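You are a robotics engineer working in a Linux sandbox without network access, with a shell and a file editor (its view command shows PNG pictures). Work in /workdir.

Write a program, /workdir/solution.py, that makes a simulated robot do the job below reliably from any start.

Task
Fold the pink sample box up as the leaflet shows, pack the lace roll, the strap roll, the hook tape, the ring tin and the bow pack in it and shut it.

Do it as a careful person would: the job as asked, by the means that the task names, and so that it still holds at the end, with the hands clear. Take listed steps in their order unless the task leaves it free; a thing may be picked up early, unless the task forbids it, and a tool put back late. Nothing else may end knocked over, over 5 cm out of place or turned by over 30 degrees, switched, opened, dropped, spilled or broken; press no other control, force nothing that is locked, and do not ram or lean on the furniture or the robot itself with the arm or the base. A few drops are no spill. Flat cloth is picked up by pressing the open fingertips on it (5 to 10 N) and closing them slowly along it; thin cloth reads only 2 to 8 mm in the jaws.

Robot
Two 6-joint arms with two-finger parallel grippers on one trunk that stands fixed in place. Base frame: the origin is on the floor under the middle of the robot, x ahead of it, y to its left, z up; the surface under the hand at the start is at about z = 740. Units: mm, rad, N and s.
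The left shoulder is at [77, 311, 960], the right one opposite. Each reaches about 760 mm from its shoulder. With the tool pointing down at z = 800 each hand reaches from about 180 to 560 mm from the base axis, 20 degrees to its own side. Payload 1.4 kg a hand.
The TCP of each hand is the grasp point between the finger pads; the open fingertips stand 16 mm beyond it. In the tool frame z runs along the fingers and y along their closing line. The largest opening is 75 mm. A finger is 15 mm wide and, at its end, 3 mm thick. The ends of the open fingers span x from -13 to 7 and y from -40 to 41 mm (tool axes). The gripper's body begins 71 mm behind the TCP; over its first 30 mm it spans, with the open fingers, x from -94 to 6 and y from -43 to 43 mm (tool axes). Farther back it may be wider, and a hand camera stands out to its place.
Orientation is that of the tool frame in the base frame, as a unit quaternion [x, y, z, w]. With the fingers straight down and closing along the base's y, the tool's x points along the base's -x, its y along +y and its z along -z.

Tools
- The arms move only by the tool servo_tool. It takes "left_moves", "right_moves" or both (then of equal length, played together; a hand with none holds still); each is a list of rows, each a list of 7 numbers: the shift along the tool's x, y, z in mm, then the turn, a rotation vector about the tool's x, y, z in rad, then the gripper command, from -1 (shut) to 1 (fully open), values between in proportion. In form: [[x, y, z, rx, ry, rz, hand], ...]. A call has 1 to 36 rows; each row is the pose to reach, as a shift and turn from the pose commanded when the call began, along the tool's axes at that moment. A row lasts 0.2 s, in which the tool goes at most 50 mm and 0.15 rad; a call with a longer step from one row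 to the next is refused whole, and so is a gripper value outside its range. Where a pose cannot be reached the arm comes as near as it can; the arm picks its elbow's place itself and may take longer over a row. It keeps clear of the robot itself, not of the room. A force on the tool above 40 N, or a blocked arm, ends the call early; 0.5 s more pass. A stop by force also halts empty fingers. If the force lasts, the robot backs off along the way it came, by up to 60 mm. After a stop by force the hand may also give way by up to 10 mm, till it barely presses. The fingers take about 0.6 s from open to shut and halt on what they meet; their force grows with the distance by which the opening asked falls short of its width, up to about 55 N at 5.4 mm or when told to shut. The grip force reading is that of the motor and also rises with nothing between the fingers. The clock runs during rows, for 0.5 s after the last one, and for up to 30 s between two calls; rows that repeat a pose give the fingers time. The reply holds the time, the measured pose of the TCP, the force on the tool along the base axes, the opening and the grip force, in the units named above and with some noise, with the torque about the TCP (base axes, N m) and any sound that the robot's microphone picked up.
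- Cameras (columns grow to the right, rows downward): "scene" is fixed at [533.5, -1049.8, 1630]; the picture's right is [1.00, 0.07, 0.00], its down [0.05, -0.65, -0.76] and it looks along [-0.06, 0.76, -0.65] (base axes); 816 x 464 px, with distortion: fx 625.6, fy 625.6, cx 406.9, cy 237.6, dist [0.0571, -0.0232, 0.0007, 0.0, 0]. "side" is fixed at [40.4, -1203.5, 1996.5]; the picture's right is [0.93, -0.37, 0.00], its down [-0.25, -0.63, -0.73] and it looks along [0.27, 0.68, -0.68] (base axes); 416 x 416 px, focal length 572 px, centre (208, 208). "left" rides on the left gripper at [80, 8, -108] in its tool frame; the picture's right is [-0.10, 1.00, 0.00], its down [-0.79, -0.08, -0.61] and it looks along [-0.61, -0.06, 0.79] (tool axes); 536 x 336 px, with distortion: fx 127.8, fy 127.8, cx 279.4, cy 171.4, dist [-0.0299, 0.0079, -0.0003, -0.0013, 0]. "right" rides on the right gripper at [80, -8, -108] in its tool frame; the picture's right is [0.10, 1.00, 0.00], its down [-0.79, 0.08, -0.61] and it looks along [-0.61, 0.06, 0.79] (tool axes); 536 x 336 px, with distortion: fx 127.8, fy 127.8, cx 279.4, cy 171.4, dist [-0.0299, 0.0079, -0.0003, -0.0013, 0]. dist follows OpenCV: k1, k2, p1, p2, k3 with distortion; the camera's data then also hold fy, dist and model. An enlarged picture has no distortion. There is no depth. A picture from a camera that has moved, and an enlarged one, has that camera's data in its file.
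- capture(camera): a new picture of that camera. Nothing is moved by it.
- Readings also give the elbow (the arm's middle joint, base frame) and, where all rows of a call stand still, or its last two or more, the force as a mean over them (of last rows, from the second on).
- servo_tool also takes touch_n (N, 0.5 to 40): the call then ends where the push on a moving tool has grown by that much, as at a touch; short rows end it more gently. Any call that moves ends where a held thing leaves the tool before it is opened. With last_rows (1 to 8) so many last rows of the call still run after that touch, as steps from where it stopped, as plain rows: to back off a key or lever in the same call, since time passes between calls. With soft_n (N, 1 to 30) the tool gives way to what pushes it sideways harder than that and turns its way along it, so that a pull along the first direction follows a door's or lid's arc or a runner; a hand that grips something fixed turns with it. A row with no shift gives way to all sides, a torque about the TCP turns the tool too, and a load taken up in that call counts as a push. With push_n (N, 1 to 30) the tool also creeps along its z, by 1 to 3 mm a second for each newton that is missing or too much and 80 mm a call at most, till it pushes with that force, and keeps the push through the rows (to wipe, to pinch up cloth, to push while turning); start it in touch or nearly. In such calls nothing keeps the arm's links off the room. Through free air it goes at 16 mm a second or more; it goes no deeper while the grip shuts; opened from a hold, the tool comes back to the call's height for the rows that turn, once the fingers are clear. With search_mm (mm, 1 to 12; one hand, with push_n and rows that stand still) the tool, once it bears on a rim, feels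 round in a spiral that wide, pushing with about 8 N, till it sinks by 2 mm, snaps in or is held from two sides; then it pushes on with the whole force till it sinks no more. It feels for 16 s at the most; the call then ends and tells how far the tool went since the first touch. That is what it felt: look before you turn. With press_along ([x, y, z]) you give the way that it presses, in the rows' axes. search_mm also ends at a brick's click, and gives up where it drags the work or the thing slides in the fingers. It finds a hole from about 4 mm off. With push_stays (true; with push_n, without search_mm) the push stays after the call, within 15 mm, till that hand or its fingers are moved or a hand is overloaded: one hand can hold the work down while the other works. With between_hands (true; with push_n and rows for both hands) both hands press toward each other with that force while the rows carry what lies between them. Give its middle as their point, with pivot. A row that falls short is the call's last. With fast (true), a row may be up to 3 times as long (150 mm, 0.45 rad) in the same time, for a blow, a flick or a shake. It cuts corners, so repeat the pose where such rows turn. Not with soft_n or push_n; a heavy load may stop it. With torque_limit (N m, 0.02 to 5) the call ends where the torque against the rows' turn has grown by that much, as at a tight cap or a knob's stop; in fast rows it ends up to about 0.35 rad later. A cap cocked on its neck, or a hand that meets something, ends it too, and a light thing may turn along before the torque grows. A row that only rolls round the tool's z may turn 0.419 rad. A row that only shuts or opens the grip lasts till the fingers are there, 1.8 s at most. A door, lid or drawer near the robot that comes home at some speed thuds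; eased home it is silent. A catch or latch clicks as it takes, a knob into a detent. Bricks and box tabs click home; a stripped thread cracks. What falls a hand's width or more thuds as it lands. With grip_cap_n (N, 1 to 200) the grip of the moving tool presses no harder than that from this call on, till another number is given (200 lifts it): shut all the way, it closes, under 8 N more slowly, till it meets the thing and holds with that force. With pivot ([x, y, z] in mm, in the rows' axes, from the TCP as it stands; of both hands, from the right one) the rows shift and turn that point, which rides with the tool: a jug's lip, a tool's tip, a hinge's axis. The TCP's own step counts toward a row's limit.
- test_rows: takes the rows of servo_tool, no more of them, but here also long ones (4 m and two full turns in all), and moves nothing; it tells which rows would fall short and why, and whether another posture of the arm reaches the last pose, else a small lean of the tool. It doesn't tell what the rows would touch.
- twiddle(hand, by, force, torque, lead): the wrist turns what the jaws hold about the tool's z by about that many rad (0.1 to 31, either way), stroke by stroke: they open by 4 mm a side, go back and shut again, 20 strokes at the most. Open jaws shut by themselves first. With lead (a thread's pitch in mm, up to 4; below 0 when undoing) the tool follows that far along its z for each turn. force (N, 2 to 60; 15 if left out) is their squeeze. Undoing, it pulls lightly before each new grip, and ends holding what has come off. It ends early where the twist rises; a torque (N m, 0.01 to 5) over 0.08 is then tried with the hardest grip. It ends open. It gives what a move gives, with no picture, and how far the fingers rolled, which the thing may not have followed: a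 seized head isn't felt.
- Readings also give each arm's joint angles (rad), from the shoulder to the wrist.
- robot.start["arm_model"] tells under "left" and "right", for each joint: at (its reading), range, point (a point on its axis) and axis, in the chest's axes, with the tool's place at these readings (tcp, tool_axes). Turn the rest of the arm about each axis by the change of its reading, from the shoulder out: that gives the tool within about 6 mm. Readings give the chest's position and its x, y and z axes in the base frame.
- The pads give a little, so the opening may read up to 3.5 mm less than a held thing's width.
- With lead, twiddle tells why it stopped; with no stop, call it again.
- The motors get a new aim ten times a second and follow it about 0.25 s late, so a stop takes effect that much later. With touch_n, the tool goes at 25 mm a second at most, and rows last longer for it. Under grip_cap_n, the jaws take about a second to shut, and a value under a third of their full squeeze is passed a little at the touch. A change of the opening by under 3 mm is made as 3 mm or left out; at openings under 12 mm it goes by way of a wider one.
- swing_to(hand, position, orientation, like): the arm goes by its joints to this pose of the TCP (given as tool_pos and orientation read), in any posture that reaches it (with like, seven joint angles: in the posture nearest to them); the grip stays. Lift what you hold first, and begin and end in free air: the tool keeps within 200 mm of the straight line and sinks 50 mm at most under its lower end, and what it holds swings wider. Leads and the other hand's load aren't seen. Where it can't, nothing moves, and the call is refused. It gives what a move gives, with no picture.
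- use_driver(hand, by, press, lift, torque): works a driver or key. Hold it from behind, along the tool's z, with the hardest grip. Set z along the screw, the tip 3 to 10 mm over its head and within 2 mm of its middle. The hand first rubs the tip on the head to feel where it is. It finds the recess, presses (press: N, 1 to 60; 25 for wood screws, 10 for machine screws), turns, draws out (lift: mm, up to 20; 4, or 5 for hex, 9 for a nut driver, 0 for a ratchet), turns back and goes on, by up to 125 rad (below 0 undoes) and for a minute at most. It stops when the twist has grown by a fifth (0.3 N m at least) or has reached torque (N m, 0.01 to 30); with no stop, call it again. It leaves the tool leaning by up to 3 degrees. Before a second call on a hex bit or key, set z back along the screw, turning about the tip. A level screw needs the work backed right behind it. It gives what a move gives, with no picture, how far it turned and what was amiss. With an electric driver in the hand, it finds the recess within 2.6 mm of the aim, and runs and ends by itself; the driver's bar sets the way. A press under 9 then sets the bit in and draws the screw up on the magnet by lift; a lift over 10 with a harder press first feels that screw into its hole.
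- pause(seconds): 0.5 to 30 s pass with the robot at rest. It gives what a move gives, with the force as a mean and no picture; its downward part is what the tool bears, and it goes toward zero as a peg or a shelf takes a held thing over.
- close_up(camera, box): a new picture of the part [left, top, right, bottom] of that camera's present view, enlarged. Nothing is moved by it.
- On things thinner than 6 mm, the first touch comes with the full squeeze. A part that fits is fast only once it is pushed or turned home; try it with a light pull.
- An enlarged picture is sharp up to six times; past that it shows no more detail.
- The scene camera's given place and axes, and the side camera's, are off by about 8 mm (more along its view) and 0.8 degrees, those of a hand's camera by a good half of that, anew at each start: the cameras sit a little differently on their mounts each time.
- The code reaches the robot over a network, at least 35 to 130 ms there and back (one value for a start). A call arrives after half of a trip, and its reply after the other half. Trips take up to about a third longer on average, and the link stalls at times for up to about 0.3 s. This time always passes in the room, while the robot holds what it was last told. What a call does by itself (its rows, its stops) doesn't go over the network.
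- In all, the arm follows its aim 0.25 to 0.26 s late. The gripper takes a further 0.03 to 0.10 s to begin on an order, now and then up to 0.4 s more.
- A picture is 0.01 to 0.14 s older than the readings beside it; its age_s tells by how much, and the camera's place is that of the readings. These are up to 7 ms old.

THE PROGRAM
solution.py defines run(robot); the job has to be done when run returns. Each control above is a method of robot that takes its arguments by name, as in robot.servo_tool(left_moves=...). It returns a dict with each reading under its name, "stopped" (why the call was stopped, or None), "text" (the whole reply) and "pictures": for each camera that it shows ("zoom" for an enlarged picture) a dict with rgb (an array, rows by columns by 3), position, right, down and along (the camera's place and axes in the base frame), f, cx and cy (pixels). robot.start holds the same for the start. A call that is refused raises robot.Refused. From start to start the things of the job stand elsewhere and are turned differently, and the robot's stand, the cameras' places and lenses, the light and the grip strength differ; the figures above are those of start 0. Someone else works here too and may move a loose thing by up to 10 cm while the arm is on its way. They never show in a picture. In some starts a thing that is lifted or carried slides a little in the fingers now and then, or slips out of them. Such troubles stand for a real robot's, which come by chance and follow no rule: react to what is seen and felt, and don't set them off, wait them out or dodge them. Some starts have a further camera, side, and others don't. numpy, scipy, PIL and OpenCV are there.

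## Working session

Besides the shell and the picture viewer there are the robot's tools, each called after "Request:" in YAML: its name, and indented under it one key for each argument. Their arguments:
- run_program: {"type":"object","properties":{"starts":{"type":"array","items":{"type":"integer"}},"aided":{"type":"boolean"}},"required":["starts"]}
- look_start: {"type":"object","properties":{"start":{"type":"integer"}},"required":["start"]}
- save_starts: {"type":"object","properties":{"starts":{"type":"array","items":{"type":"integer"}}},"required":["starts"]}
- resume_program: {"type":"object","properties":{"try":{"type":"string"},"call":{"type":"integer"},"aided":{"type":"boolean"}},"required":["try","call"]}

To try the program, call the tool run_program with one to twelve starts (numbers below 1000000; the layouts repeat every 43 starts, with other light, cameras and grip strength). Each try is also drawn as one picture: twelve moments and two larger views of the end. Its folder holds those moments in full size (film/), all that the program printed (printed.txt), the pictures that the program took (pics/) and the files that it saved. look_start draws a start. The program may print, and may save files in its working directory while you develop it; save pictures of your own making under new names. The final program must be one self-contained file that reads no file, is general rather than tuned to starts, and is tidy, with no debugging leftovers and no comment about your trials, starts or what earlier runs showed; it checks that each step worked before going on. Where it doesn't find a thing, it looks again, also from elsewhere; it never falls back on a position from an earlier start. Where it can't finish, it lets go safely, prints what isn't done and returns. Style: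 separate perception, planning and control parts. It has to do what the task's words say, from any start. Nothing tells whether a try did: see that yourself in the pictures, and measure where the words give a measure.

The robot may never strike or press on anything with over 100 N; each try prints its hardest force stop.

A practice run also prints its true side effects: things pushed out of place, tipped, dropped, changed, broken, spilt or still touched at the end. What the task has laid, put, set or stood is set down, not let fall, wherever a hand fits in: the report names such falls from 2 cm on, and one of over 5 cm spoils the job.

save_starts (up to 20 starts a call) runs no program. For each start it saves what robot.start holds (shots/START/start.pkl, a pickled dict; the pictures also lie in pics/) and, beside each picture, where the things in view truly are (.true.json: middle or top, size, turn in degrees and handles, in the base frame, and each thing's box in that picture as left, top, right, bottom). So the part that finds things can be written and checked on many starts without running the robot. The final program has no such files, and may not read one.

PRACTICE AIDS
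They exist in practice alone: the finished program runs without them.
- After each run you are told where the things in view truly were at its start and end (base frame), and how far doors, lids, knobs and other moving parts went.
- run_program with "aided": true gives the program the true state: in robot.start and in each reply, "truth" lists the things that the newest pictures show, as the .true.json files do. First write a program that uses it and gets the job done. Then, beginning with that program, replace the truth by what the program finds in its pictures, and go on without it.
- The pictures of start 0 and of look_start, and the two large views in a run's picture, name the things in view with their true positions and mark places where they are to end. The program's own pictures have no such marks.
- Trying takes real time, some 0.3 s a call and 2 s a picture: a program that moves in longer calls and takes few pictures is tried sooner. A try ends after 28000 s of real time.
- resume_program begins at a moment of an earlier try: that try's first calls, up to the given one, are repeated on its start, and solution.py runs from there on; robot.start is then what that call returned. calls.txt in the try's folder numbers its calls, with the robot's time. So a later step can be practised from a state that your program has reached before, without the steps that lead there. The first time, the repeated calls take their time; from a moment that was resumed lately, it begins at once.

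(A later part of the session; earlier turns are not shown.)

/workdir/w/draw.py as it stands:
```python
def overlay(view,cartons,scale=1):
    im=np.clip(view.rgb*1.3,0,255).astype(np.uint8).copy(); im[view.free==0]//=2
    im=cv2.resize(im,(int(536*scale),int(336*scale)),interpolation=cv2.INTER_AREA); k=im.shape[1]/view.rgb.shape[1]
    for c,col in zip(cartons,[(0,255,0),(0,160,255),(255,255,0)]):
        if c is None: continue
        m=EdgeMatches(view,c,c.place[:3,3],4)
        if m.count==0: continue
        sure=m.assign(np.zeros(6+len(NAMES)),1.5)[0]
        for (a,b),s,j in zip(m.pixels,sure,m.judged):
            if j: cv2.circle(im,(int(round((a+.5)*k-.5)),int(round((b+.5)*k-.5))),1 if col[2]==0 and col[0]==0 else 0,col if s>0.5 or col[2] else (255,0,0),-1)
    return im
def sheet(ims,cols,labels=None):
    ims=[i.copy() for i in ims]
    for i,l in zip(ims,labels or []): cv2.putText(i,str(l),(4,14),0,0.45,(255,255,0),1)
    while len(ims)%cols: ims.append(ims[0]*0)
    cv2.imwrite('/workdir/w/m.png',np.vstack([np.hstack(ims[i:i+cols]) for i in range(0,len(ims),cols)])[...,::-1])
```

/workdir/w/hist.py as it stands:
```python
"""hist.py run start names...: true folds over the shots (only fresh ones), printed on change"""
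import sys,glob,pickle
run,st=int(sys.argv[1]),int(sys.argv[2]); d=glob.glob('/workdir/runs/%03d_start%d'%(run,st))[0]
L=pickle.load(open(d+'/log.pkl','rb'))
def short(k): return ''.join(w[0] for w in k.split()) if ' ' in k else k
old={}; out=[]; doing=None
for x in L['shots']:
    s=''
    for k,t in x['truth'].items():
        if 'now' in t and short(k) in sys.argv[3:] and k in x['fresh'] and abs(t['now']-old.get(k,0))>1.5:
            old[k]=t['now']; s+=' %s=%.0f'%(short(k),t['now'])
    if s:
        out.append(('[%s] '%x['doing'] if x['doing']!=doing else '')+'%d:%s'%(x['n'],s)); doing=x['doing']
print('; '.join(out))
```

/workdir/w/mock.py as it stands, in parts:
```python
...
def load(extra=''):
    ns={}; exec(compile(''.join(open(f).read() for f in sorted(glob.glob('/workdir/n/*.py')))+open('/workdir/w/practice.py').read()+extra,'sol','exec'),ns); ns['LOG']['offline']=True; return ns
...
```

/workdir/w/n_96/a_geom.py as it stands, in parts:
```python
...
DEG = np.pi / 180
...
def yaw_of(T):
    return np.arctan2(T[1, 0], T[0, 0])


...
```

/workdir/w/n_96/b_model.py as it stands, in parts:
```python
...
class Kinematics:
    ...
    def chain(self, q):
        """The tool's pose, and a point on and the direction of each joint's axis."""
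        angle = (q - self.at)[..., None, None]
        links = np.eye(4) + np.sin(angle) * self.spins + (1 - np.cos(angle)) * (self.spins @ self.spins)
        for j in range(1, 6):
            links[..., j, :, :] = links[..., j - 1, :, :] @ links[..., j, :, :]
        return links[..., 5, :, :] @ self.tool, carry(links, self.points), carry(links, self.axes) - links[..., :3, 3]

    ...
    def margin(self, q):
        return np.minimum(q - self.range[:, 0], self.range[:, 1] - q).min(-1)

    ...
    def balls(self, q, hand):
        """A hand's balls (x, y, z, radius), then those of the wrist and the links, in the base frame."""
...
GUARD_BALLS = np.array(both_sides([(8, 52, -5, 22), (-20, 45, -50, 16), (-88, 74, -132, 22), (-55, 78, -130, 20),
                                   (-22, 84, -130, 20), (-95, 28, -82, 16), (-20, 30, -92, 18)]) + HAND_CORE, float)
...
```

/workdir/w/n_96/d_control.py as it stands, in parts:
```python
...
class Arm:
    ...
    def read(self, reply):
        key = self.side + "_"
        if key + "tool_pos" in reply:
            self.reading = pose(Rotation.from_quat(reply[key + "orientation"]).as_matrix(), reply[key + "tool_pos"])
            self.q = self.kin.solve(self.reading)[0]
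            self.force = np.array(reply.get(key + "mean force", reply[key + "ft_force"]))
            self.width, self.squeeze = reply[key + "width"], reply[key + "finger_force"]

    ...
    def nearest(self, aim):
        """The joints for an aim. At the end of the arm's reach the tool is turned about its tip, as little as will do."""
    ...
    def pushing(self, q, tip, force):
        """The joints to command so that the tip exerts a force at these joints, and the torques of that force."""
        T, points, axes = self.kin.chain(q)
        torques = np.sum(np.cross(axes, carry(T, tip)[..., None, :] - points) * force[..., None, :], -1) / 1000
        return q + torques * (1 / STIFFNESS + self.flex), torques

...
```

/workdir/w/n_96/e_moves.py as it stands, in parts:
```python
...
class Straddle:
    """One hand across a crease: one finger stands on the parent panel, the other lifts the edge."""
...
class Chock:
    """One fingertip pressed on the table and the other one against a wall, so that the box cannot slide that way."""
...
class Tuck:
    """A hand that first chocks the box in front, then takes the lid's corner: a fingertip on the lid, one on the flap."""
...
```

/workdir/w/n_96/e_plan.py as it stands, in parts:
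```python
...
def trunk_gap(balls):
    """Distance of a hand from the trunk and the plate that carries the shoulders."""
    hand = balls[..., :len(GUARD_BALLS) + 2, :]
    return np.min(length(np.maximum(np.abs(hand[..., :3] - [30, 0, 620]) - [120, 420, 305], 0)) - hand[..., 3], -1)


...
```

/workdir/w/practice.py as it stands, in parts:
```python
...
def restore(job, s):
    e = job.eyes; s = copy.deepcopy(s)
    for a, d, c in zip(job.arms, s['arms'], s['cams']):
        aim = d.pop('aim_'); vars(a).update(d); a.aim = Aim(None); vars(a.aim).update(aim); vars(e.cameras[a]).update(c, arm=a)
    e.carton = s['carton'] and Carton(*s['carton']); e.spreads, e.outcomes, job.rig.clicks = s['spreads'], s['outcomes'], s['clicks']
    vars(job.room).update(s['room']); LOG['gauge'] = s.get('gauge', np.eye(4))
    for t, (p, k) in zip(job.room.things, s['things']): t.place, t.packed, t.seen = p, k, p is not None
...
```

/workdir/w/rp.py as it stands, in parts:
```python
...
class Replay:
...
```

```bash
cd /workdir; cat > w/lids.py <<'E'
"""true folds before each lid attempt and at the look in the middle of it"""
import sys,glob,pickle,re
for run in map(int,sys.argv[1:]):
  for d in sorted(glob.glob('/workdir/runs/%03d_start*'%run)):
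    try: L=pickle.load(open(d+'/log.pkl','rb'))
    except Exception: continue
    log=open(d+'/log.txt').read().split('\n')
    at=[(int(l.split('/')[0]),l) for l in log if '>> shut_lid' in l]
    for k,(n,l) in enumerate(at):
        end=at[k+1][0] if k+1<len(at) else 1e9
        sh=[x for x in L['shots'] if n<x['n']<=end]
        if len(sh)<3: print(d[-11:],n,'short'); continue
        f=lambda x,ks:' '.join('%s=%.1f%s'%(''.join(w[0] for w in k.split()),x['truth'][k]['now'],'' if k in x['fresh'] else '?') for k in ks)
        print(d[-11:],n,f(sh[1],['right lid wing','right side','left lid wing','left side','lid flap']),'|',f(sh[2],['back wall','lid','right lid wing','right side','left lid wing','left side']),re.sub(r'.*LidPush\((.) name=back wall side=(\S+) lean=(\S+) along=(\S+)\).*',r'\1 \2 \3 \4',l))
E
python3 w/lids.py 82 86 96
```

```text
/082_start0 1025 rlw=90.8? rs=89.4? llw=89.3 ls=89.1 lf=59.9 | bw=90.5 l=59.3 rlw=90.8 rs=89.4? llw=89.3 ls=89.1 r -1 0 -25
/082_start1 1586 rlw=90.7? rs=88.8? llw=91.3 ls=89.4 lf=48.5 | bw=90.5 l=59.1 rlw=90.7 rs=88.8? llw=91.3 ls=89.4 r -1 0 -25
/082_start3 1172 rlw=90.0? rs=91.0? llw=92.8 ls=88.7 lf=57.8 | bw=90.5 l=60.5 rlw=90.0 rs=91.0? llw=92.8 ls=88.7 r -1 8 -25
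/082_start4 1215 rlw=89.7? rs=89.0? llw=88.3 ls=89.2 lf=61.3 | bw=90.5 l=60.1 rlw=89.7 rs=89.0? llw=88.3 ls=89.2 r -1 16 -25
/082_start5 1008 rlw=88.7? rs=88.8? llw=91.0 ls=88.8 lf=57.8 | bw=90.6 l=59.5 rlw=88.7 rs=88.8? llw=91.0 ls=88.8 r -1 0 -25
/082_start6 1006 rlw=89.7? rs=88.9? llw=87.8 ls=88.9 lf=59.2 | bw=90.5 l=59.7 rlw=89.7 rs=88.9? llw=87.8 ls=88.9 r -1 0 -25
/082_start7 974 rlw=89.0 rs=88.9 llw=91.8? ls=88.9? lf=64.3 | bw=90.6 l=60.0 rlw=89.0 rs=88.9 llw=91.8 ls=88.9? r -1 0 25
086_start10 892 rlw=89.9? rs=88.7? llw=89.6 ls=88.7 lf=57.5 | bw=90.5 l=60.0 rlw=89.9 rs=88.7? llw=89.6 ls=88.7 r -1 0 -25
086_start11 1099 rlw=88.6 rs=88.9 llw=88.6? ls=88.8? lf=60.2 | bw=90.5 l=59.8 rlw=88.6 rs=88.9 llw=88.6 ls=88.8? r -1 0 25
086_start12 1156 rlw=87.3? rs=88.8? llw=88.9 ls=89.8 lf=58.8 | bw=90.5 l=61.0 rlw=87.3 rs=88.8? llw=88.9 ls=89.8 r -1 8 -25
086_start13 1206 rlw=88.8 rs=89.5 llw=90.2? ls=89.4? lf=62.3 | bw=90.5 l=59.9 rlw=88.8 rs=89.5 llw=90.2 ls=89.4? r -1 0 25
086_start14 1015 rlw=90.7 rs=88.9 llw=90.3? ls=88.9? lf=58.7 | bw=90.5 l=60.4 rlw=90.7 rs=88.9 llw=90.2 ls=88.9? l 1 16 25
/086_start9 1106 rlw=87.3? rs=89.1? llw=93.8 ls=89.3 lf=59.3 | bw=90.5 l=58.2 rlw=87.3 rs=89.1? llw=93.8 ls=89.3 r -1 24 -25
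096_start15 995 rlw=90.2 rs=89.3 llw=89.4 ls=89.4? lf=60.8 | bw=42.9 l=5.2 rlw=90.2 rs=89.3 llw=89.4 ls=89.4? r -1 0 25
096_start15 1033 rlw=90.2 rs=89.3 llw=89.4 ls=89.4? lf=60.8 | bw=42.1 l=5.0 rlw=90.2 rs=89.3 llw=89.4 ls=89.4 r -1 0 25
096_start15 1069 rlw=90.2 rs=89.3 llw=89.4 ls=89.4? lf=60.8 | bw=41.0 l=4.7 rlw=90.2 rs=89.3 llw=89.4 ls=89.4? r -1 -16 25
096_start15 1105 rlw=90.2? rs=89.3 llw=89.4? ls=89.4 lf=60.8? | bw=40.5 l=4.7 rlw=90.2 rs=89.3 llw=89.4 ls=89.4? r -1 -24 25
096_start15 1140 rlw=90.2? rs=89.3 llw=89.4? ls=89.4 lf=60.8? | bw=39.9 l=4.6 rlw=90.2 rs=89.3 llw=89.4 ls=89.4 r -1 -24 25
096_start15 1174 rlw=90.2 rs=89.3 llw=89.4? ls=89.4? lf=60.8 | bw=90.5 l=60.3 rlw=90.2 rs=89.3 llw=89.4 ls=89.4? r -1 -24 25
096_start16 1069 rlw=87.1 rs=91.6 llw=75.1? ls=88.7? lf=56.2 | bw=90.6 l=36.6 rlw=82.8 rs=91.6? llw=75.1? ls=88.7? r -1 -8 25
096_start16 1130 rlw=82.8 rs=91.5 llw=75.1? ls=88.7? lf=76.5 | bw=90.9 l=42.0 rlw=80.4 rs=91.2 llw=75.1? ls=88.7? r -1 0 25
096_start16 1194 rlw=80.4 rs=91.1 llw=75.2? ls=88.7? lf=76.7 | bw=90.8 l=42.4 rlw=79.8 rs=90.4 llw=75.2? ls=88.7? r -1 0 25
096_start16 1270 rlw=79.4 rs=90.1 llw=75.2? ls=88.6? lf=77.3 | bw=90.9 l=42.7 rlw=75.8 rs=88.6 llw=75.2? ls=88.6? r -1 -24 25
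096_start16 1331 rlw=75.8 rs=88.6 llw=75.4? ls=88.6? lf=77.5 | bw=90.9 l=42.6 rlw=75.6 rs=88.5 llw=75.4? ls=88.6? r -1 -16 25
096_start16 1396 rlw=75.7 rs=88.5 llw=75.5? ls=88.5? lf=77.8 | bw=90.8 l=42.7 rlw=75.6 rs=88.5? llw=75.5? ls=88.5? r -1 0 25
096_start17 1291 rlw=87.9? rs=90.1? llw=90.3 ls=89.5 lf=59.2 | bw=90.5 l=60.3 rlw=87.9 rs=90.1? llw=90.3 ls=89.5 r -1 8 -25
096_start17 1397 rlw=87.7? rs=90.1? llw=88.8? ls=89.6? lf=84.9 | bw=87.8 l=94.7 rlw=87.7? rs=90.1? llw=88.8 ls=89.6 r -1 8 -25
096_start18 982 rlw=90.2? rs=90.3? llw=88.5 ls=89.8 lf=60.2 | bw=90.6 l=60.0 rlw=90.1 rs=90.3? llw=88.5 ls=89.8 r -1 8 -25
096_start19 1313 rlw=87.3? rs=91.4? llw=92.8 ls=90.3 lf=56.3 | bw=90.7 l=42.5 rlw=87.3? rs=91.4? llw=92.8 ls=90.3 r -1 16 -25
096_start19 1398 rlw=87.3? rs=90.3? llw=92.8 ls=90.3 lf=73.7 | bw=90.3 l=42.6 rlw=87.3? rs=90.3? llw=92.8 ls=90.3 r -1 8 -25
096_start19 1473 rlw=76.7? rs=90.7? llw=92.8 ls=90.3 lf=73.8 | bw=90.9 l=42.6 rlw=76.7? rs=90.7? llw=92.8 ls=90.3 r -1 0 -25
096_start19 1539 rlw=76.7? rs=89.2? llw=92.8 ls=90.3 lf=76.4 | bw=90.5 l=42.9 rlw=76.7? rs=89.2? llw=92.8 ls=90.3 r -1 0 -25
096_start19 1605 rlw=75.4? rs=89.2? llw=92.8 ls=90.3 lf=76.9 | bw=89.6 l=43.5 rlw=75.4? rs=89.2? llw=92.7 ls=90.2 r -1 0 -25
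096_start19 1670 rlw=75.4? rs=89.2? llw=92.7 ls=90.2 lf=77.4 | bw=90.7 l=42.8 rlw=75.4? rs=89.2? llw=92.7 ls=90.2 r -1 0 -25
/096_start8 1069 rlw=88.4 rs=88.8 llw=90.3? ls=88.8? lf=61.0 | bw=90.5 l=60.1 rlw=88.4 rs=88.8 llw=90.3 ls=88.8? l 1 8 25
```

```bash
cd /workdir; python3 w/lg.py 96 15 980 | cut -c1-330
```

```text
##### 096_start15
 { !rfe:-16} [0.49 ring [1.8 0.4] moved [-1.5 -0.5]]
995 >> shut_lid LidPush(r back wall -1 L0 A25) Tuck(l front wall 1 L0 A30) cost 1.2 {rfe=79 !rfe:-11}
1003 NOTE ["left hand out of reach, approached as far as the arm can: row 6 (row 6: the arm would meet the robot's body; short by 6 mm and 0.017 rad)"]
1003 TROUBLE a move fell short: out of reach
1003 1001 l tip [ 27. -126. 8.] aim [ 25. -124. 8.] F [ 0. -0. -1.] ask 36 w 35.8/0
1003 1002 l tip [ 24. -123. 8.] aim [ 25. -124. 8.] F [ 1. -2. 2.] ask 36 w 35.8/0
1003 1003 l tip [ 24. -113. 5.] aim [ 25. -114. 0.] F [ 0. -2. 9.] ask 36 w 35.1/0. {rfe=73} { !rfe:-17} {rlw=71 !rfe:-17,rlw:-20}
1033 things
1033 >> shut_lid LidPush(r back wall -1 L0 A25) Tuck(l front wall 1 L0 A30) cost 1.1 {rfe=78 rlw=90 ls=89 !rfe:-12}
1039 NOTE ["left hand out of reach, approached as far as the arm can: row 6 (row 6: the arm would meet the robot's body; short by 8 mm and 0.035 rad)"]
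1039 TROUBLE a move fell short: out of reach
1039 1035 l tip [ 26. -109. 131.] aim [ 25. -108. 130.] F [-2. 1. -0.] ask 36 w 35.8/0
1039 1038 l tip [ 25. -124. 8.] aim [ 25. -124. 8.] F [-3. 1. -1.] ask 36 w 35.8/0
1039 1039 l tip [ 25. -114. 5.] aim [ 25. -114. 0.] F [-1. -3. 15.] ask 36 w 35.1/0.. { !rfe:-14} {rfe=76 rlw=69 !rfe:-14,rlw:-21}
1069 things
1069 >> shut_lid LidPush(r back wall -1 L-16 A25) Tuck(l front wall 1 L0 A30) cost 0.7 {rlw=90 !rfe:-14}
1076 NOTE ['stopped in row 3 (left hand): the force on the tool passed its limit at 40 N (the readings are from after the stop); the commanded pose is now the measured one']
1076 TROUBLE a move fell short: stopped in row 3 (left hand): the force on the tool passed its limit at 40 N (the
1076 1074 l tip [ 26. -126. 9.] aim [ 25. -124. 8.] F [1. 0. 2.] ask 36 w 35.8/0
1076 1075 l tip [ 25. -123. 8.] aim [ 25. -124. 8.] F [ 2. -1. 1.] ask 36 w 35.8/0
1076 1076 l tip [ 24. -101. 15.] aim [ 24. -101. 15.] F [-1. -1. -1.] ask 36 w 35.8/0. { !rfe:-15} {bw=42}.
1105 things
1105 >> shut_lid LidPush(r back wall -1 L-24 A25) Tuck(l front wall 1 L0 A30) cost 0.8 { !rfe:-13}
1111 NOTE ["left hand out of reach, approached as far as the arm can: row 8 (row 8: the arm would meet the robot's body; short by 8 mm and 0.035 rad)"]
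1111 TROUBLE a move fell short: out of reach
1111 1107 l tip [ 26. -107. 130.] aim [ 25. -108. 130.] F [ 1. -1. -0.] ask 36 w 35.8/0
1111 1110 l tip [ 27. -124. 7.] aim [ 25. -124. 8.] F [ 0. -1. -0.] ask 36 w 35.8/0
1111 1111 l tip [ 24. -114. 4.] aim [ 25. -114. 0.] F [ 1. -3. 15.] ask 36 w 35/0 {fw=92 rfe=49 !rfe:-41} {rfe=73 !rfe:-16}. {fw=89}
1140 things
1140 >> shut_lid LidPush(r back wall -1 L-24 A25) Tuck(l front wall 1 L0 A30) cost 1.1 {rfe=78 !rfe:-11}
1146 NOTE ["left hand out of reach, approached as far as the arm can: row 8 (row 8: the arm would meet the robot's body; short by 6 mm and 0.017 rad)"]
1146 TROUBLE a move fell short: out of reach
1146 1142 l tip [ 24. -107. 130.] aim [ 25. -108. 129.] F [ 2. -1. 1.] ask 36 w 35.6/0
1146 1145 l tip [ 25. -124. 7.] aim [ 25. -124. 8.] F [ 1. -1. 2.] ask 36 w 35.6/0
1146 1146 l tip [ 22. -113. 4.] aim [ 25. -114. 0.] F [-0. -3. 13.] ask 36 w 34.9/0 {rfe=64 !rfe:-26}.. {rfe=68}
1174 things
1174 >> shut_lid LidPush(r back wall -1 L-24 A25) Tuck(l front wall 1 L0 A30) cost 1.1 { !rfe:-20} { !rfe:-20} {bw=90 lid=62} {bw=87 lid=93 lf=68 rfe=60 !lf:-17,rfe:-30}
1237 FINISHED
```

```bash
cd /workdir; cat n/e_plan.py
```

```text
# ---------------------------------------------------------------------------
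# Planning: the choice among hand poses, and ways between them
# ---------------------------------------------------------------------------

MAX_LEAD = 135          # how far a command may lie beyond the tool before the arm counts as blocked
UNFIT = 10              # a cost from which on a move is not made


def trunk_gap(balls):
    """Distance of a hand from the trunk and the plate that carries the shoulders."""
    hand = balls[..., :len(GUARD_BALLS) + 2, :]
    return np.min(length(np.maximum(np.abs(hand[..., :3] - [30, 0, 620]) - [120, 420, 305], 0)) - hand[..., 3], -1)


def mutual_gap(first, second):
    """The least distance from each set of balls in `first` (..., ball, 4) to the set `second`."""
    a, b = first[..., :3], second[:, :3]
    squares = np.sum(a * a, -1)[..., None] + np.sum(b * b, -1) - 2 * a @ b.T
    return np.min(np.min(np.sqrt(np.maximum(squares, 0)) - second[:, 3], -1) - first[..., 3], -1)


def shortfall(value, enough, least):
    """0 from `enough` up, 1 at `least`, and steeply more below that."""
    lack = np.maximum(0.0, (enough - value) / (enough - least))
    return lack ** 2 + 10 * lack * (lack > 1)


def arms_flaw(first, second):
    return 2 * shortfall(mutual_gap(first, second), 50, 12)


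class Stage:
    """An aim, the box as it is at that moment, and the panels that the fingers may touch."""

    def __init__(self, aim, carton, touching=(), width=None, margin=0):
        self.aim, self.carton, self.touching, self.margin = aim, carton, touching, margin
        self.width = aim.width if width is None else width


class Sketch:
    """Stages as arrays, with how near each brings the hand to the card."""

    def __init__(self, stages):
        self.tools, self.tips, self.forces = (np.array([getattr(s.aim, key) for s in stages]) for key in ("tool", "tip", "force"))
        self.frames = np.array([stage.carton.frames for stage in stages])
        self.hands = hand_balls([stage.width for stage in stages])
        balls = np.concatenate([carry(self.tools[:, None], self.hands[..., :3]), self.hands[..., 3:]], -1)
        gaps = card_gaps(self.frames, balls) - np.array([stage.margin for stage in stages])[:, None, None]
        fingers = len(FINGER_BALLS)
        touched = np.array([[name in stage.touching for name in NAMES] for stage in stages])
        self.card = np.maximum(shortfall(gaps[..., fingers:].min((1, 2)), 20, 2),
                               shortfall((gaps[..., :fingers].min(2) + 1000 * touched).min(1), 8, 1))


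class Need:
    """The variants of a move for one hand, and perhaps of a helping move for the other, in one state of the box."""

    def __init__(self, carton, moves, helpers=()):
        self.place = carton.place
        self.moves, self.helpers = (self.sketched(group, carton) for group in (moves, helpers))

    @staticmethod
    def sketched(moves, carton):
        groups = {arm: list(group) for arm, group in itertools.groupby(moves, lambda move: move.arm)}
        return {arm: (group, Sketch([stage for move in group for stage in move.stages(carton)])) for arm, group in groups.items()}


def parking(arm):
    return pose(frame([0.25, 0, -1], x=-X), [250, 420 * arm.sign, 970])


def lookouts(arm):
    """Poses from which the hand's camera overlooks the table."""
    return [pose(frame([lean, 0, -1], x=-X), [x, y * arm.sign, z])
            for x, y, z, lean in ((300, 230, 1030, 0.1), (390, 270, 1020, 0.6), (390, 150, 990, 0.3), (370, 420, 1000, 0.4))]


class Planner:
    FLAWS = "reach", "lead", "card", "table", "support", "furniture", "things", "trunk", "arms"

    def __init__(self, room, arms):
        self.room, self.arms = room, arms
        self.random, self.whim = np.random.default_rng(0), 0        # with some whim, a move that has failed is not chosen for ever

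    def other(self, arm):
        return self.arms[arm is self.arms[0]]

    @staticmethod
    def envelope(arm):
        """The arm's guard envelope where it is, and where it is commanded to be."""
        return arm.kin.balls(np.array([arm.q, arm.wanted]), GUARD_BALLS).reshape(-1, 4)

    def flaws(self, arm, sketch, other=None, spare=(), motion=np.eye(4)):
        """For each stage (moved along with the box) a row of its FLAWS, and the arm's guard envelope there."""
        room, fingers, links = self.room, len(FINGER_BALLS), len(LINK_BALLS)
        tools, forces = motion @ sketch.tools, sketch.forces @ motion[:3, :3].T
        rest, margin = arm.joints(tools)
        flaws, guards = np.zeros((len(tools), len(self.FLAWS))), np.zeros((len(tools), 2 * (len(GUARD_BALLS) + links), 4))
        flaws[:, 0] = shortfall(margin, 0.3, 0.02)
        some = margin > -0.02
        if some.any():
            tools, forces, tips, rest = tools[some], forces[some], sketch.tips[some], rest[some]
            ordered = arm.pushing(rest, tips, forces)[0]
            lead = length(arm.kin.forward(ordered)[:, :3, 3] - arm.kin.forward(rest)[:, :3, 3])
            balls = arm.kin.balls(arm.kin.solve(tools)[0], sketch.hands[some])
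            envelopes = [arm.kin.balls(q, GUARD_BALLS) for q in (rest, ordered)]
            guards[some] = np.concatenate(envelopes, 1)
            flaws[some, 1:] = np.stack([
                1.5 * shortfall(-lead, -70, -MAX_LEAD) + shortfall(arm.kin.margin(ordered), 0.1, 0.01) * (lead > 1),
                sketch.card[some] + shortfall(card_gaps(motion @ sketch.frames[some], balls[:, -links:]).min((1, 2)), 20, 2),
                shortfall(np.min(balls[:, fingers:, 2] - balls[:, fingers:, 3], 1) - room.height, 25, 6),
                shortfall(carry(tools, tips)[:, 0] - room.near_edge, 25, 8) * (forces[:, 2] < -8),
                shortfall(np.minimum(room.leaflet_gaps(balls), room.shelf_gaps(balls)).min(1), 30, 8),
                shortfall(room.thing_gaps(balls, spare).min(1), 12, 2),
                shortfall(np.minimum(*map(trunk_gap, envelopes)), 45, 15),
                0 * lead if other is None else arms_flaw(guards[some], other)], 1)
        return flaws, guards

    def rate(self, arm, moves, sketch, *more):
        """(cost, move, guard envelope, flaws) for the variants of a move, cheapest first."""
        flaws, guards = self.flaws(arm, sketch, *more)
        worst = flaws.reshape(len(moves), -1, len(self.FLAWS)).max(1)
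        costs = worst.sum(1) + [move.dislike for move in moves] + self.whim * self.random.uniform(-0.5, 0.5, len(moves))
        return sorted(zip(costs, moves, guards.reshape(len(moves), -1, 4), worst), key=lambda entry: entry[0])

    def alone(self, need, spare=(), motion=np.eye(4)):
        """The variants of a move for one hand, rated with the other one parked."""
        rated = []
        for arm, group in need.moves.items():
            idle = self.other(arm)
            rated += self.rate(arm, *group, idle.kin.balls(idle.joints(parking(idle))[0], GUARD_BALLS), spare, motion)
        return sorted(rated, key=lambda entry: entry[0])

    def meet(self, need, spare=(), place=None):
        """The least cost at which a need is met (with the box at another place), and the move and helper for it."""
        motion = np.eye(4) if place is None else place @ inverse(need.place)
        if not need.helpers:
            return *self.alone(need, spare, motion)[0][:2], None
        best = UNFIT, None, None
        for arm, group in need.moves.items():
            moves = [entry for entry in self.rate(arm, *group, None, spare, motion) if entry[0] < best[0]]
            if moves:
                helpers = self.rate(self.other(arm), *need.helpers[self.other(arm)], None, spare, motion)[:200]
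                costs, guards = (np.array([entry[k] for entry in helpers]) for k in (0, 2))
                for cost, move, swept, _ in moves:
                    count = np.searchsorted(costs, best[0] - cost)
                    totals = cost + costs[:count] + arms_flaw(guards[:count], swept)
                    if count and totals.min() < best[0]:
                        best = totals.min(), move, helpers[totals.argmin()][1]
        return best

    def picks(self, carton, thing):
        """The cheapest grasp of each kind for picking a thing up, with its cost."""
        picks, hands = {}, itertools.product(self.arms, Grasp.LEANS)
        for cost, grasp, _, _ in self.alone(Grasp.need(hands, carton, thing, thing.place, (24, 14)), [thing]):
            picks.setdefault(grasp.kind, (cost, grasp))
        return picks

    def grasps(self, carton, thing, places):
        """The least cost of taking a thing to one of some places (each with its dislike), and the two grasps for it."""
        picks, best = self.picks(carton, thing), (UNFIT, None, None)
        least = min(cost for cost, _ in picks.values())
        hands = [hand for hand in itertools.product(self.arms, Grasp.LEANS)
                 if any(cost < least + 4 and kind[:2] == hand for kind, (cost, _) in picks.items())]
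        for place, dislike in sorted(places, key=lambda entry: entry[1]):
            if least + dislike < best[0]:
                for cost, grasp, _, _ in self.alone(Grasp.need(hands, carton, thing, place, (9,)), [thing]):
                    if dislike + cost + picks[grasp.kind][0] < best[0]:
                        best = dislike + cost + picks[grasp.kind][0], picks[grasp.kind][1], grasp
        return best

    # -- where to work on the box --

    def sweep(self, carton, place):
        """The box on its way to a place."""
        return [carton.placed(between(carton.place, place, share)) for share in np.linspace(0, 1, 7)]

    def berth(self, centres, radius, sweep):
        """How much room things at these places have to spare beside the box, on its way and at its end."""
        balls = np.c_[centres[:, :2], np.full(len(centres), self.room.height + 10), np.full(len(centres), radius)]
        gaps = card_gaps(np.array([carton.frames for carton in sweep]), balls).min(1)
        return np.minimum(gaps[1:].min(0) - 14, gaps[-1] - 40)

    def in_the_way(self, sweep):
        return [thing for thing in self.room.loose_things if self.berth(thing.place[None, :3, 3], thing.radius, sweep)[0] < 0]

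    def overhang(self, place, on_table):
        """By how much the box is too near the table's edge: with its base, if all that has to lie on it, else with its middle."""
        return self.room.near_edge - (Carton(place).corners("base")[:, 0].min() if on_table else place[0, 3] - 55)

    def passable(self, sweep, on_table):
        """Whether the box stays clear of the leaflet on its way, and ends well on the table."""
        gaps = self.room.leaflet_gaps(np.array([np.c_[edge_points(step), np.zeros(len(EDGES))] for step in sweep])).min(1)
        return gaps[-1] >= 20 and gaps.min() >= min(15, gaps[0] - 1) and self.overhang(sweep[-1].place, on_table) <= -15

    def place_beside(self, carton, thing):
        """A place near by where the box is less in the way of picking up a thing, if there is one."""
        def cost(place):
            return min(cost for cost, _ in self.picks(carton.placed(place), thing).values())

        best = cost(carton.place) - 1, None
        for distance, angle in itertools.product((55, 110), np.arange(8) * np.pi / 4):
            sweep = self.sweep(carton, shifted(carton.place, distance * heading(angle)))
            if self.passable(sweep, True) and not self.in_the_way(sweep):
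                best = min(best, (cost(sweep[-1].place) + distance / 100, sweep[-1].place), key=lambda entry: entry[0])
        return best[1]

    def best_place(self, carton, needs, on_table, may_turn):
        """Where the first need is met and, as far as can be, the later ones; the things that are in the way there."""
        x, y, yaw = *carton.place[:2, 3], yaw_of(carton.place)
        side = 1 if np.cos(yaw) < 0 else -1
        yaws = (90 + side * (90 + np.arange(-40, 41, 10))) * DEG if may_turn else [yaw]
        places = [level(x, side * y, self.room.height, yaw) for x in range(350, 531, 20) for y in (0, 40, 80, 130) for yaw in yaws]
        candidates = []
        for place in [carton.place] + places:
            sweep = self.sweep(carton, place)
            effort = 0 if place is carton.place else 0.8 + length(place[:2, 3] - [x, y]) / 300 + abs(wrapped(yaw_of(place) - yaw)) / 2
            if self.passable(sweep, on_table) if effort else self.overhang(place, on_table) <= 0:
                things = self.in_the_way(sweep)
                candidates.append((effort + 0.4 * len(things), place, things))
        best = np.inf, None, None
        for cost, place, things in sorted(candidates, key=lambda candidate: candidate[0]):
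            for index, need in enumerate(needs):
                if cost < best[0]:
                    more = self.meet(need, things, place)[0]
                    cost += 0.6 * min(more, 3.5) if index else 1.5 * more if more < UNFIT else np.inf
            if cost < best[0]:
                best = cost, place, things
        return best[1:]

    # -- ways through the air --

    def risks(self, tools):
        """For each pose of an open hand, the dislike of being near where the box may be after all."""
        hand = hand_balls(75)
        balls = np.insert(carry(tools[:, None], hand[:, :3]), 3, hand[:, 3], -1)
        gaps = [card_gaps(carton.frames, balls).min((1, 2)) for carton in self.room.rivals]
        return np.minimum(shortfall(np.min(gaps + [np.full(len(tools), np.inf)], 0), 25, 2), 2.5)

    def raised(self, arm, tool, height):
        """Joints within reach that have the fingertips about this high over the table, or higher."""
        lift = max(0, self.room.height + height - apply(tool, TIP)[2])
        return arm.kin.within(arm.joints(shifted(tool, Z * lift))[0], 0.03)

    def ways(self, arm, start, goal, height):
        """Joint waypoints from over one pose to over another, each way with its dislike."""
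        first, last = self.raised(arm, start, height), self.raised(arm, goal, height)
        yield 0, [first, last]
        middle = arm.pose_at((first + last) / 2)
        aside = cross(Z, unit(goal[:3, 3] - start[:3, 3] + 1e-3 * Y))
        for shift in (90, -90, 170, -170):
            yield abs(shift) / 600, [first, self.raised(arm, shifted(middle, aside * shift), height), last]
        yield 0.2, [first, np.r_[first[:5], last[5]], last]
        yield 0.3, [first, np.r_[last[:5], first[5]], last]
        yield 0.5, [first] + [np.r_[q[0], -0.1, 1.3, 1.2, np.pi / 2, q[5]] for q in (first, last)] + [last]

    def route(self, arm, aim, carton, load=None):
        """The best way to over an aim, clear of the box, the room and the other arm. A load is carried low."""
        best, least, other = None, np.inf, self.envelope(self.other(arm))
        rim = None if load is None else apply(inverse(arm.aim.tool), load.corners())
        for height in (85, 130, 200, 270) if load is None else (25, 50, 70, 130, 180, 225):
            for cost, way in self.ways(arm, arm.aim.tool, aim.tool, height):
                cost += height / (500 if load is None else 150)
                if cost > least:
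                    continue
                tools = arm.pose_at(np.vstack([np.linspace(a, b, 3 + int(25 * np.abs(b - a).max())) for a, b in zip(way, way[1:])]))
                stages = [Stage(Aim(tool), carton, width=aim.width if load is None else arm.width) for tool in tools]
                cost += self.flaws(arm, Sketch(stages), other, [load])[0].max(0)[1:].sum()
                low = carry(tools, TIP)[:, 2].min() - self.room.height
                if load is None:
                    cost += shortfall(low, 70, 45) + self.risks(tools[::2]).max()
                else:
                    balls = np.pad(carry(tools[:, None], rim), ((0, 0), (0, 0), (0, 1)))
                    gap = min(card_gaps(carton.frames, balls).min(), self.room.thing_gaps(balls, [load]).min(),
                              self.room.leaflet_gaps(balls).min(), balls[..., 2].min() - self.room.height)
                    cost += shortfall(gap, 16, 8) + 1.5 * (balls[..., 0].mean(1).min() < self.room.near_edge + 5)
                if cost < least:
                    best, least = way, cost
        return best, least

    def viewpoints(self, camera, carton, points, heights):
        """Clear poses for a hand, and the share of some points that its camera has in view from each."""
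        arm, random, tools = camera.arm, np.random.default_rng(0), []
        for _ in range(900):
            down = -Z + np.r_[random.uniform(-0.65, 0.65, 2), 0]
            point = [random.uniform(300, 560), arm.sign * random.uniform(-100, 280), self.room.height + random.uniform(*heights)]
            tools.append(aim_tip(frame(down, x=heading(random.uniform(-np.pi, np.pi))), np.array(point)).tool)
        shares = np.array([camera.put(tool).in_clear_field(points).mean() for tool in tools])
        tools, shares = np.array(tools)[shares > 0.4], shares[shares > 0.4]
        flaws = self.flaws(arm, Sketch([Stage(Aim(tool), carton, width=75) for tool in tools]), self.envelope(self.other(arm)))[0]
        return tools[flaws.sum(1) < 0.1], shares[flaws.sum(1) < 0.1]

    def inspection_pose(self, camera, carton, names, elsewhere):
        """A pose, not far from the hand's present one, from which the inner faces of some panels and the rest of the box show."""
        arm, points = camera.arm, edge_points(carton)
        wanted = points[np.isin(EDGES[:, 0], [index for index, name in enumerate(NAMES) if any(hangs_on(name, n) for n in names)])]
        tools, shares = self.viewpoints(camera, carton, np.vstack([points[::6], np.resize(wanted, (50, 3))]), (85, 230))
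        if not len(tools):
            return arm.aim.tool
        eyes = np.array([camera.put(tool).camera[:3, 3] for tool in tools])
        costs = length(eyes - wanted.mean(0)) / 200 + length(arm.joints(tools)[0] - arm.q) / 3 - 5 * shares + self.risks(tools)
        costs += np.maximum(0, 130 - length(eyes[:, None] - points).min(1)) / 40
        costs += 3 * elsewhere * (length(eyes - camera.put(arm.true()).camera[:3, 3]) < 90)
        if carton.folds[names[0]] > 40:
            facing = unit(eyes - carton.corners(names[0]).mean(0)) @ carton.frame(names[0])[:3, 2]
            costs += 4 * np.maximum(0, np.abs(facing - 0.55) - 0.25)
        return tools[costs.argmin()]

    def sighting_poses(self, camera, blank, count):
        """Varied poses from which a hand's camera sees much of the blank's outline, the highest first."""
        arm, tools = camera.arm, self.viewpoints(camera, blank, edge_points(blank), (75, 150))[0]
        joints, chosen = arm.joints(tools)[0], [int(tools[:, 2, 3].argmax())]
        apart = length((joints[:, None] - joints) * [1.5, 1.5, 1.5, 1, 1, 0.4])
        while len(chosen) < count:
            chosen.append(int(apart[chosen].min(0).argmax()))
        order = [chosen.pop(0)]
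        while chosen:
            order.append(chosen.pop(int(apart[order[-1], chosen].argmin())))
        return tools[order]
```

```bash
cd /workdir; grep -h "robot's body\|other arm\|other hand" runs/0[6-9]*/log.txt | wc -l; grep "robot's body" runs/0[7-9]*/log.txt | cut -c1-175; sed -n 1003,1006p runs/096_start15/calls.txt | cut -c1-300
cat > w/q4.py <<'E'
exec(open('/workdir/w/rp.py').read())
R=Replay(96,15); job=R.job; restore(job,R.log['states'][1033]); a=job.arms[0]; c=job.carton
print(c.place[:3,3],yaw_of(c.place)/DEG)
t=Tuck(a,1,0,30); ch=Chock(t.grip,Straddle(job.arms[1],'back wall',-1,0,25))
for pressing in (False,True):
    aim=ch.aim(c,0,pressing); q=a.nearest(aim); o=a.pushing(q,aim.tip,aim.force)[0]
    b=a.kin.balls(o,GUARD_BALLS); print(o.round(2),a.kin.margin(o),trunk_gap(b)); T,p,_=a.kin.chain(o); print(T.round(2)); print(p.round())
    print(b.round())
print(a.kin.range)
E
OMP_NUM_THREADS=1 python3 w/q4.py
```

```text
6
runs/078_start6/log.txt:354/669s NOTE ["left hand out of reach, approached as far as the arm can: row 22 (row 22: the arm would meet the robot's body; short by 2.0 mm and 0.08
runs/096_start15/log.txt:1003/1794s NOTE ["left hand out of reach, approached as far as the arm can: row 6 (row 6: the arm would meet the robot's body; short by 6.0 mm and 0.0
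runs/096_start15/log.txt:1039/1850s NOTE ["left hand out of reach, approached as far as the arm can: row 6 (row 6: the arm would meet the robot's body; short by 8.0 mm and 0.0
runs/096_start15/log.txt:1111/1959s NOTE ["left hand out of reach, approached as far as the arm can: row 8 (row 8: the arm would meet the robot's body; short by 8.0 mm and 0.0
runs/096_start15/log.txt:1146/2010s NOTE ["left hand out of reach, approached as far as the arm can: row 8 (row 8: the arm would meet the robot's body; short by 6.0 mm and 0.0
runs/096_start19/log.txt:419/711s NOTE ["left hand out of reach, approached as far as the arm can: row 22 (row 22: the arm would meet the robot's body; short by 2.0 mm and 0.1
1003 1794.6 s servo_tool
1004 1796.4 s servo_tool
1005 1797.3 s servo_tool
1006 1798.7 s servo_tool
[364.8  19.5 738.5] -158.28886617121879
[ 0.3  0.5  2.6 -0.3  1.   0.8] 0.48030864787755734 25.855525746749464
[[ -0.9  -0.4   0.2 298.6]
 [ -0.4   0.7  -0.6 115.5]
 [  0.1  -0.6  -0.8 764.5]
 [  0.    0.    0.    1. ]]
[[  60.  300.  919.]
 [  79.  295.  960.]
 [ 197.  264. 1194.]
 [ 276.  243.  955.]
 [ 340.  226.  904.]
 [ 312.  213.  861.]]
[[ 271.  150.  736.   22.]
 [ 310.   80.  802.   22.]
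 [ 290.  185.  772.   16.]
 [ 323.  124.  830.   16.]
 [ 324.  282.  811.   22.]
 [ 379.  182.  905.   22.]
 [ 293.  270.  810.   20.]
 [ 351.  164.  909.   20.]
 [ 261.  261.  809.   20.]
 [ 324.  147.  916.   20.]
 [ 358.  224.  801.   16.]
 [ 379.  186.  837.   16.]
 [ 287.  200.  814.   18.]
 [ 309.  159.  852.   18.]
 [ 311.  216.  864.   34.]
 [ 303.  242.  897.   36.]
 [ 201.  147.  855.   25.]
 [ 226.  177.  873.   14.]
 [ 257.  193.  872.   14.]
 [ 305.  235.  888.   36.]
 [ 290.  239.  922.   40.]
 [ 276.  243.  955.   42.]
 [ 260.  247. 1003.   42.]
 [ 244.  251. 1051.   42.]
 [ 228.  255. 1099.   42.]
 [ 213.  259. 1146.   42.]
 [ 197.  264. 1194.   42.]
 [ 167.  271. 1136.   48.]
 [ 138.  279. 1077.   48.]]
[ 0.3  0.5  2.6 -0.3  1.2  0.8] 0.45301605518843013 8.022878262801953
[[ -0.9  -0.4   0.1 273.4]
 [ -0.5   0.8  -0.4 147.2]
 [  0.1  -0.5  -0.9 728.5]
 [  0.    0.    0.    1. ]]
[[  60.  300.  919.]
 [  79.  295.  960.]
 [ 207.  261. 1188.]
 [ 269.  244.  944.]
 [ 325.  230.  884.]
 [ 293.  224.  842.]]
[[ 243.  186.  710.   22.]
 [ 288.  105.  757.   22.]
 [ 264.  213.  751.   16.]
 [ 303.  143.  792.   16.]
 [ 300.  302.  806.   22.]
 [ 365.  187.  873.   22.]
 [ 269.  289.  805.   20.]
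 [ 337.  168.  875.   20.]
 [ 237.  279.  804.   20.]
 [ 311.  148.  880.   20.]
 [ 334.  248.  781.   16.]
 [ 358.  204.  807.   16.]
 [ 265.  220.  795.   18.]
 [ 291.  173.  822.   18.]
 [ 293.  226.  845.   34.]
 [ 287.  244.  883.   36.]
 [ 183.  156.  831.   25.]
 [ 209.  183.  852.   14.]
 [ 240.  200.  852.   14.]
 [ 288.  239.  873.   36.]
 [ 278.  242.  908.   40.]
 [ 269.  244.  944.   42.]
 [ 256.  248.  993.   42.]
 [ 244.  251. 1042.   42.]
 [ 232.  254. 1091.   42.]
 [ 220.  258. 1139.   42.]
 [ 207.  261. 1188.   42.]
 [ 175.  269. 1131.   48.]
 [ 143.  278. 1074.   48.]]
[[-2.6  3. ]
 [-1.5  2.1]
 [ 0.5  3.1]
 [-1.5  1.5]
 [ 0.   3.1]
 [-2.1  2.1]]
```

```bash
cd /workdir; python3 w/lg.py 96 2 430 | cut -c1-420
```

```text
##### 096_start2
 {wt=6} d3s18p100 63.0/18 45.9/6 =8; {wt=11 !wt:+5,iw:-8} d3s19p100 65.0/21 43.7/20 =14; {wt=17 !wt:+11,iw:-17} d2s19p100 63.6/22 38.6/23 =23; {wt=27 rs=87 !wt:+21,iw:-27} d2s19p100 reached 59.6/15 37.5/8 37.2/6 =34; {rfe=78 !wt:+22,iw:-26}
470 >> lock_front RollOver(r front wall -1 L8 A0) Hold(l L12 (-20, 35) T240 t0) cost 2.7 { !wt:+21} { !wt:+22,iw:-26} {fw=85 wt=68 iw=5 rfe=95 lfe=95 !wt:+44,iw:-78,rfe:+7,lfe:+7}
499 NOTE ['stopped in row 1 (right hand): the held thing left the tool; the commanded pose is now the measured one']
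505 TROUBLE the inner wall has not gone home
505 503 r tip [ 0. -71. 5.] aim [ 0. -67. 10.] F [ 2. 3. -2.] ask 0 w 32.5/22
505 504 r tip [ 0. -71. 5.] aim [ 0. -67. 10.] F [ 2. 2. -2.] ask 0 w 31.9/33
505 505 r tip [ 1. -75. 5.] aim [ 0. -71. 10.] F [ 0. 1. -1.] ask 0 w 31.4/46 {fw=51 wt=59 iw=24 rfe=85 lfe=89 !iw:-51,lfe:+5} { !wt:+46,iw:-53,lfe:+5} {wt=53 iw=18 !wt:+43,iw:-58} {rs=85 !wt:+43,iw:-58}
534 things lace [0.8 0.2] 0.73; strap [-0.6 -2.5] 0.89; hook [0.2 3.3] 0.74; ring [5. 1.] 0.67; bow [3.3 0.1] 1 0.89
534 >> lock_front RollOver(r front wall -1 L0 A0) Hold(l L12 (20, 35) T240 t25) cost 2.3 {iw=21 !wt:+45,iw:-55} { !wt:+45,iw:-55,lfe:+5} {fw=9 wt=71 iw=2 rfe=81 lfe=83 !fw:+8,wt:+53,iw:-129}
556 TROUBLE the wall has got away
556 552 l tip [19. 30. 19.] aim [21. 32. 17.] F [ 2. -0. -2.] ask 0 w 0/41
556 553 l tip [18. 26. 87.] aim [21. 26. 85.] F [-3. -1. -1.] ask 0 w 0/40
556 554 l tip [-247. 318. 218.] aim [-245. 319. 216.] F [1. 1. 1.] ask 75 w 74.5/0 {wt=40 iw=52} { !wt:+29,iw:-25} { !wt:+29,iw:-25} { !wt:+29,iw:-25}
584 things lace [ 0.8 -0.8] 0.75; strap [-0.6 -2.5] 0.90; hook [-1.8 3.3] 0.73; ring [5.5 1.5] 0.65; bow [ 3.1 -0. ] 1 0.89
584 best_place from cost 10: (array([ 350., -130.]), -10) ['ring tin', 'bow pack'] 38s
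584 >> transfer Grasp(r L0 T200) Grasp(r L0 T100) cost 0.1 [ 484. -255.] -> [ 363. -422.] [ 127. -456.] [0.82 ring [3. 2.] moved [-2.5 0.5]] [0.82 ring [2.4 0.9] moved [-2.5 -1.5]]
602 >> transfer Grasp(r L0 T0) Grasp(r L0 T180) cost 0.1 [ 357. -284.] -> [ 273. -392.] [ 32. -457.] [0.88 bow [2. 0.8] 1 moved [-1.2 0.8]] [0.94 bow [4.2 3.3] 2 moved [-0.2 3.8]]
619 >> draw Clasp(r right side -1 L-20 A0) cost 0.1 { !wt:+29,iw:-25} {fw=12 !wt:+29,iw:-25}
635 >> lock_front RollOver(r front wall -1 L-8 A0) Hold(l L12 (0, 35) T240 t0) cost 3.1 { !iw:-26} { !iw:-25} {fw=78 wt=86 iw=11 rfe=95 ls=84 lfe=95 !wt:+72,iw:-87,rfe:+7,lfe:+7} {BAD fw=55 wt=55 iw=60 E-2,20,-0.4 !fw:-33,wt:+16,iw:-54,rs:-6,rfe:+6,ls:-6,lfe:+6 q0.32/42/0.10} {BAD fw=52 wt=55 iw=60 bw=5 E-1,21,-0.4 !fw:-36,wt:+16,iw:-53,rs:-6,rfe:+6,ls:-7,lfe:+5 q0.41/56/0.07}
713 TROUBLE the box is not as expected
713 708 r tip [ -6. -78. 5.] aim [ -5. -78. 5.] F [ 1. 1. -1.] ask 0 w 8.4/39
713 709 r tip [ -5. -77. 5.] aim [ -5. -78. 5.] F [-1. -1. -1.] ask 28 w 26.9/3
713 710 r tip [ -1. -67. 75.] aim [ 1. -65. 75.] F [-1. 1. -0.] ask 28 w 26.9/4 {fw=51 wt=53 iw=61 rs=88 rfe=88} { !wt:+19,iw:-21,lfe:+9} {wt=47 iw=52 !wt:+15,iw:-28,lfe:+9} { !wt:+15,iw:-28,lfe:+9}
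741 things lace [ 0.8 -0.8] 0.74; strap [-0.6 -2.5] 0.89; hook [-1.8 3.3] 0.73; ring [ 4.9 -0.6] 0.74; bow [4. 0.2] 0 0.89
741 best_place from cost 2.7: stay [] 25s
741 >> lock_front RollOver(r front wall -1 L-8 A0) Hold(l L12 (0, 35) T240 t0) cost 2.6 {iw=65 rfe=91 !wt:+16,iw:-15,rfe:+5} { !iw:-16,rfe:+5,lfe:+9} {fw=78 wt=88 iw=11 rfe=95 !wt:+55,iw:-71,rfe:+7,lfe:+8} {BAD fw=52 wt=55 iw=60 E-4,20,-0.4 !fw:-36,wt:+13,iw:-49,rfe:+6,ls:-6,lfe:+6 q0.30/38/0.10} {fw=96 wt=84 iw=96 bw=9 rfe=90 ls=28 lfe=92 E23,-15,0.4 !fw:+9,wt:+42,iw:-13,ls:-61 q0.52/73/0.08} {fw=40 bw=0 rfe=95 ls=8
827 best_place from cost 3.1: (array([370., -80.]), -10) [] 22s
827 >> draw Clasp(r right side -1 L0 A-30) cost -0.1 { !fw:-12,wt:+51,iw:+15,rfe:+9 q0.71/113/0.06} { !fw:-11,wt:+51,iw:+15,rfe:+11 q0.71/108/0.06}
840 >> lock_front RollOver(r front wall -1 L0 A20) Hold(l L12 (-20, 35) T240 t0) cost 2.4 { !fw:-12,wt:+49,iw:+15,lfe:+12} {fw=51 rs=86 !wt:+49,iw:+15,lfe:+12} {fw=75 wt=70 iw=5 !wt:+37,iw:-78,rfe:+7,lfe:+7} {fw=53 wt=55 iw=60 bw=10 lf=-20 ls=89 E-0,18,0.2 !fw:-34,wt:+13,iw:-49,bw:+11,rfe:+6,lfe:+6 q0.62/102/0.08} {bw=0 lf=-1 ls=86 !wt:+22,iw:-21,rfe:+9,lfe:+11}
919 best_place from cost 2.5: stay [] 27s
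919 >> lock_front RollOver(r front wall -1 L-8 A0) Hold(l L12 (0, 35) T240 t0) cost 2.5 { !wt:+21,iw:-21,rfe:+11} { !iw:-21,rfe:+11,lfe:+14} {fw=78 wt=87 iw=11 !wt:+54,iw:-73,rfe:+7,lfe:+7}
947 NOTE ['stopped in row 1 (right hand): the held thing left the tool; the commanded pose is now the measured one']
950 NOTE ['stopped in row 1 (right hand): the held thing left the tool; the commanded pose is now the measured one'] {BAD fw=52 wt=55 iw=60 bw=4 ls=81 E-2,20,-0.2 !fw:-36,wt:+13,iw:-49,rfe:+6,ls:-8,lfe:+6 q0.40/54/0.05} {fw=99 wt=83 iw=95 bw=7 rs=89 rfe=90 ls=26 lfe=92 E22,-18,-1.4 !fw:+12,wt:+41,iw:-13,ls:-63 q0.57/87/0.07} {fw=44 bw=2 ls=87 !iw:+15,lfe:+9}
1008 FAILED locking the front wall Trouble('it does not stay as it should')
```

```bash
cd /workdir; ls -d runs/08[2-9]* runs/09* | tr '\n' ' '; echo; for d in runs/08[7-9]_start2 runs/09[0-5]_start2; do [ -f $d/log.txt ] && { echo "## $d"; grep -c . $d/log.txt; grep -E "click|FINISHED|FAILED|TROUBLE" $d/log.txt | cut -c1-150 | head -5; }; done; for r in 82 86; do python3 w/hist.py $r 2 fw wt iw | cut -c1-600; done; for s in 2 8 15 16 17 18 19; do echo "s$s"; python3 w/hist.py 96 $s fw wt iw | cut -c1-420; done
```

```text
runs/082_start0 runs/082_start1 runs/082_start2 runs/082_start3 runs/082_start4 runs/082_start5 runs/082_start6 runs/082_start7 runs/083_start2 runs/084_start2 runs/085_start2 runs/086_start10 runs/086_start11 runs/086_start12 runs/086_start13 runs/086_start14 runs/086_start2 runs/086_start8 runs/086_start9 runs/087_start2 runs/088_start8 runs/089_start8 runs/090_start8 runs/091_start8 runs/092_start8 runs/093_start8 runs/094_start8 runs/095_start8 runs/096_start15 runs/096_start16 runs/096_start17 runs/096_start18 runs/096_start19 runs/096_start2 runs/096_start8 
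## runs/087_start2
28
539/979s FINISHED stop

[bending up the wall top] 442: wt=10; 453: wt=15; 465: wt=18; 476: iw=3; [locking the front wall] 506: fw=6 wt=38
s2
[bending up the wall top] 423: wt=4; 434: wt=7; 445: iw=8; 456: iw=17; 465: iw=28; [locking the front wall] 496: fw=84 iw=83 wt=24; 519: iw=76; 523: fw=51 wt=10; 556: fw=1 iw=130 wt=17; 573: fw=13 iw=78 wt=11; 660: fw=79 iw=98 wt=13; 712: fw=88 iw=114 wt=39; 730: fw=52 iw=81 wt=32; 765: fw=75 iw=82; 815: fw=87 iw=109 wt=42; 827: fw=52 iw=81 wt=33; 864: fw=77 iw=83; 914: fw=87 iw=108 wt=42; 919: fw=52 iw=81 wt=33; 944
s8
[bending up the wall top] 584: wt=10; 595: wt=14; 603: wt=18; 613: wt=22; 625: wt=23; [locking the front wall] 655: fw=90 wt=73 iw=12; 672: wt=80 iw=98; 683: wt=83 iw=96
s15
[bending up the wall top] 489: wt=8; 500: wt=14; 512: wt=18; 522: wt=22; [locking the front wall] 553: fw=89 wt=80 iw=15; 572: iw=98
s16
[bending up the wall top] 544: wt=8; 555: wt=14; 564: wt=18; 574: wt=21; [locking the front wall] 613: iw=13 wt=83 fw=83; 628: iw=99 wt=80 fw=89
s17
[bending up the wall top] 744: wt=10; 753: wt=15; 765: wt=19; 777: wt=23; [locking the front wall] 810: fw=91 wt=64 iw=17; 825: fw=89 wt=80 iw=99; [bending up the right lid wing] 964: wt=82 iw=97; [standing the back wall up] 1111: wt=87 iw=92
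s18
[bending up the wall top] 484: wt=10; 493: wt=15; 502: wt=20; 514: wt=24; [locking the front wall] 545: fw=90 wt=77 iw=15; 560: wt=80 iw=99; 571: wt=90 iw=90
s19
[bending up the wall top] 572: wt=9; 583: wt=13; 592: wt=17; 604: wt=20; 616: wt=22; [locking the front wall] 682: fw=88 wt=79 iw=11; 698: fw=89 wt=81 iw=98; 709: wt=91 iw=88
```

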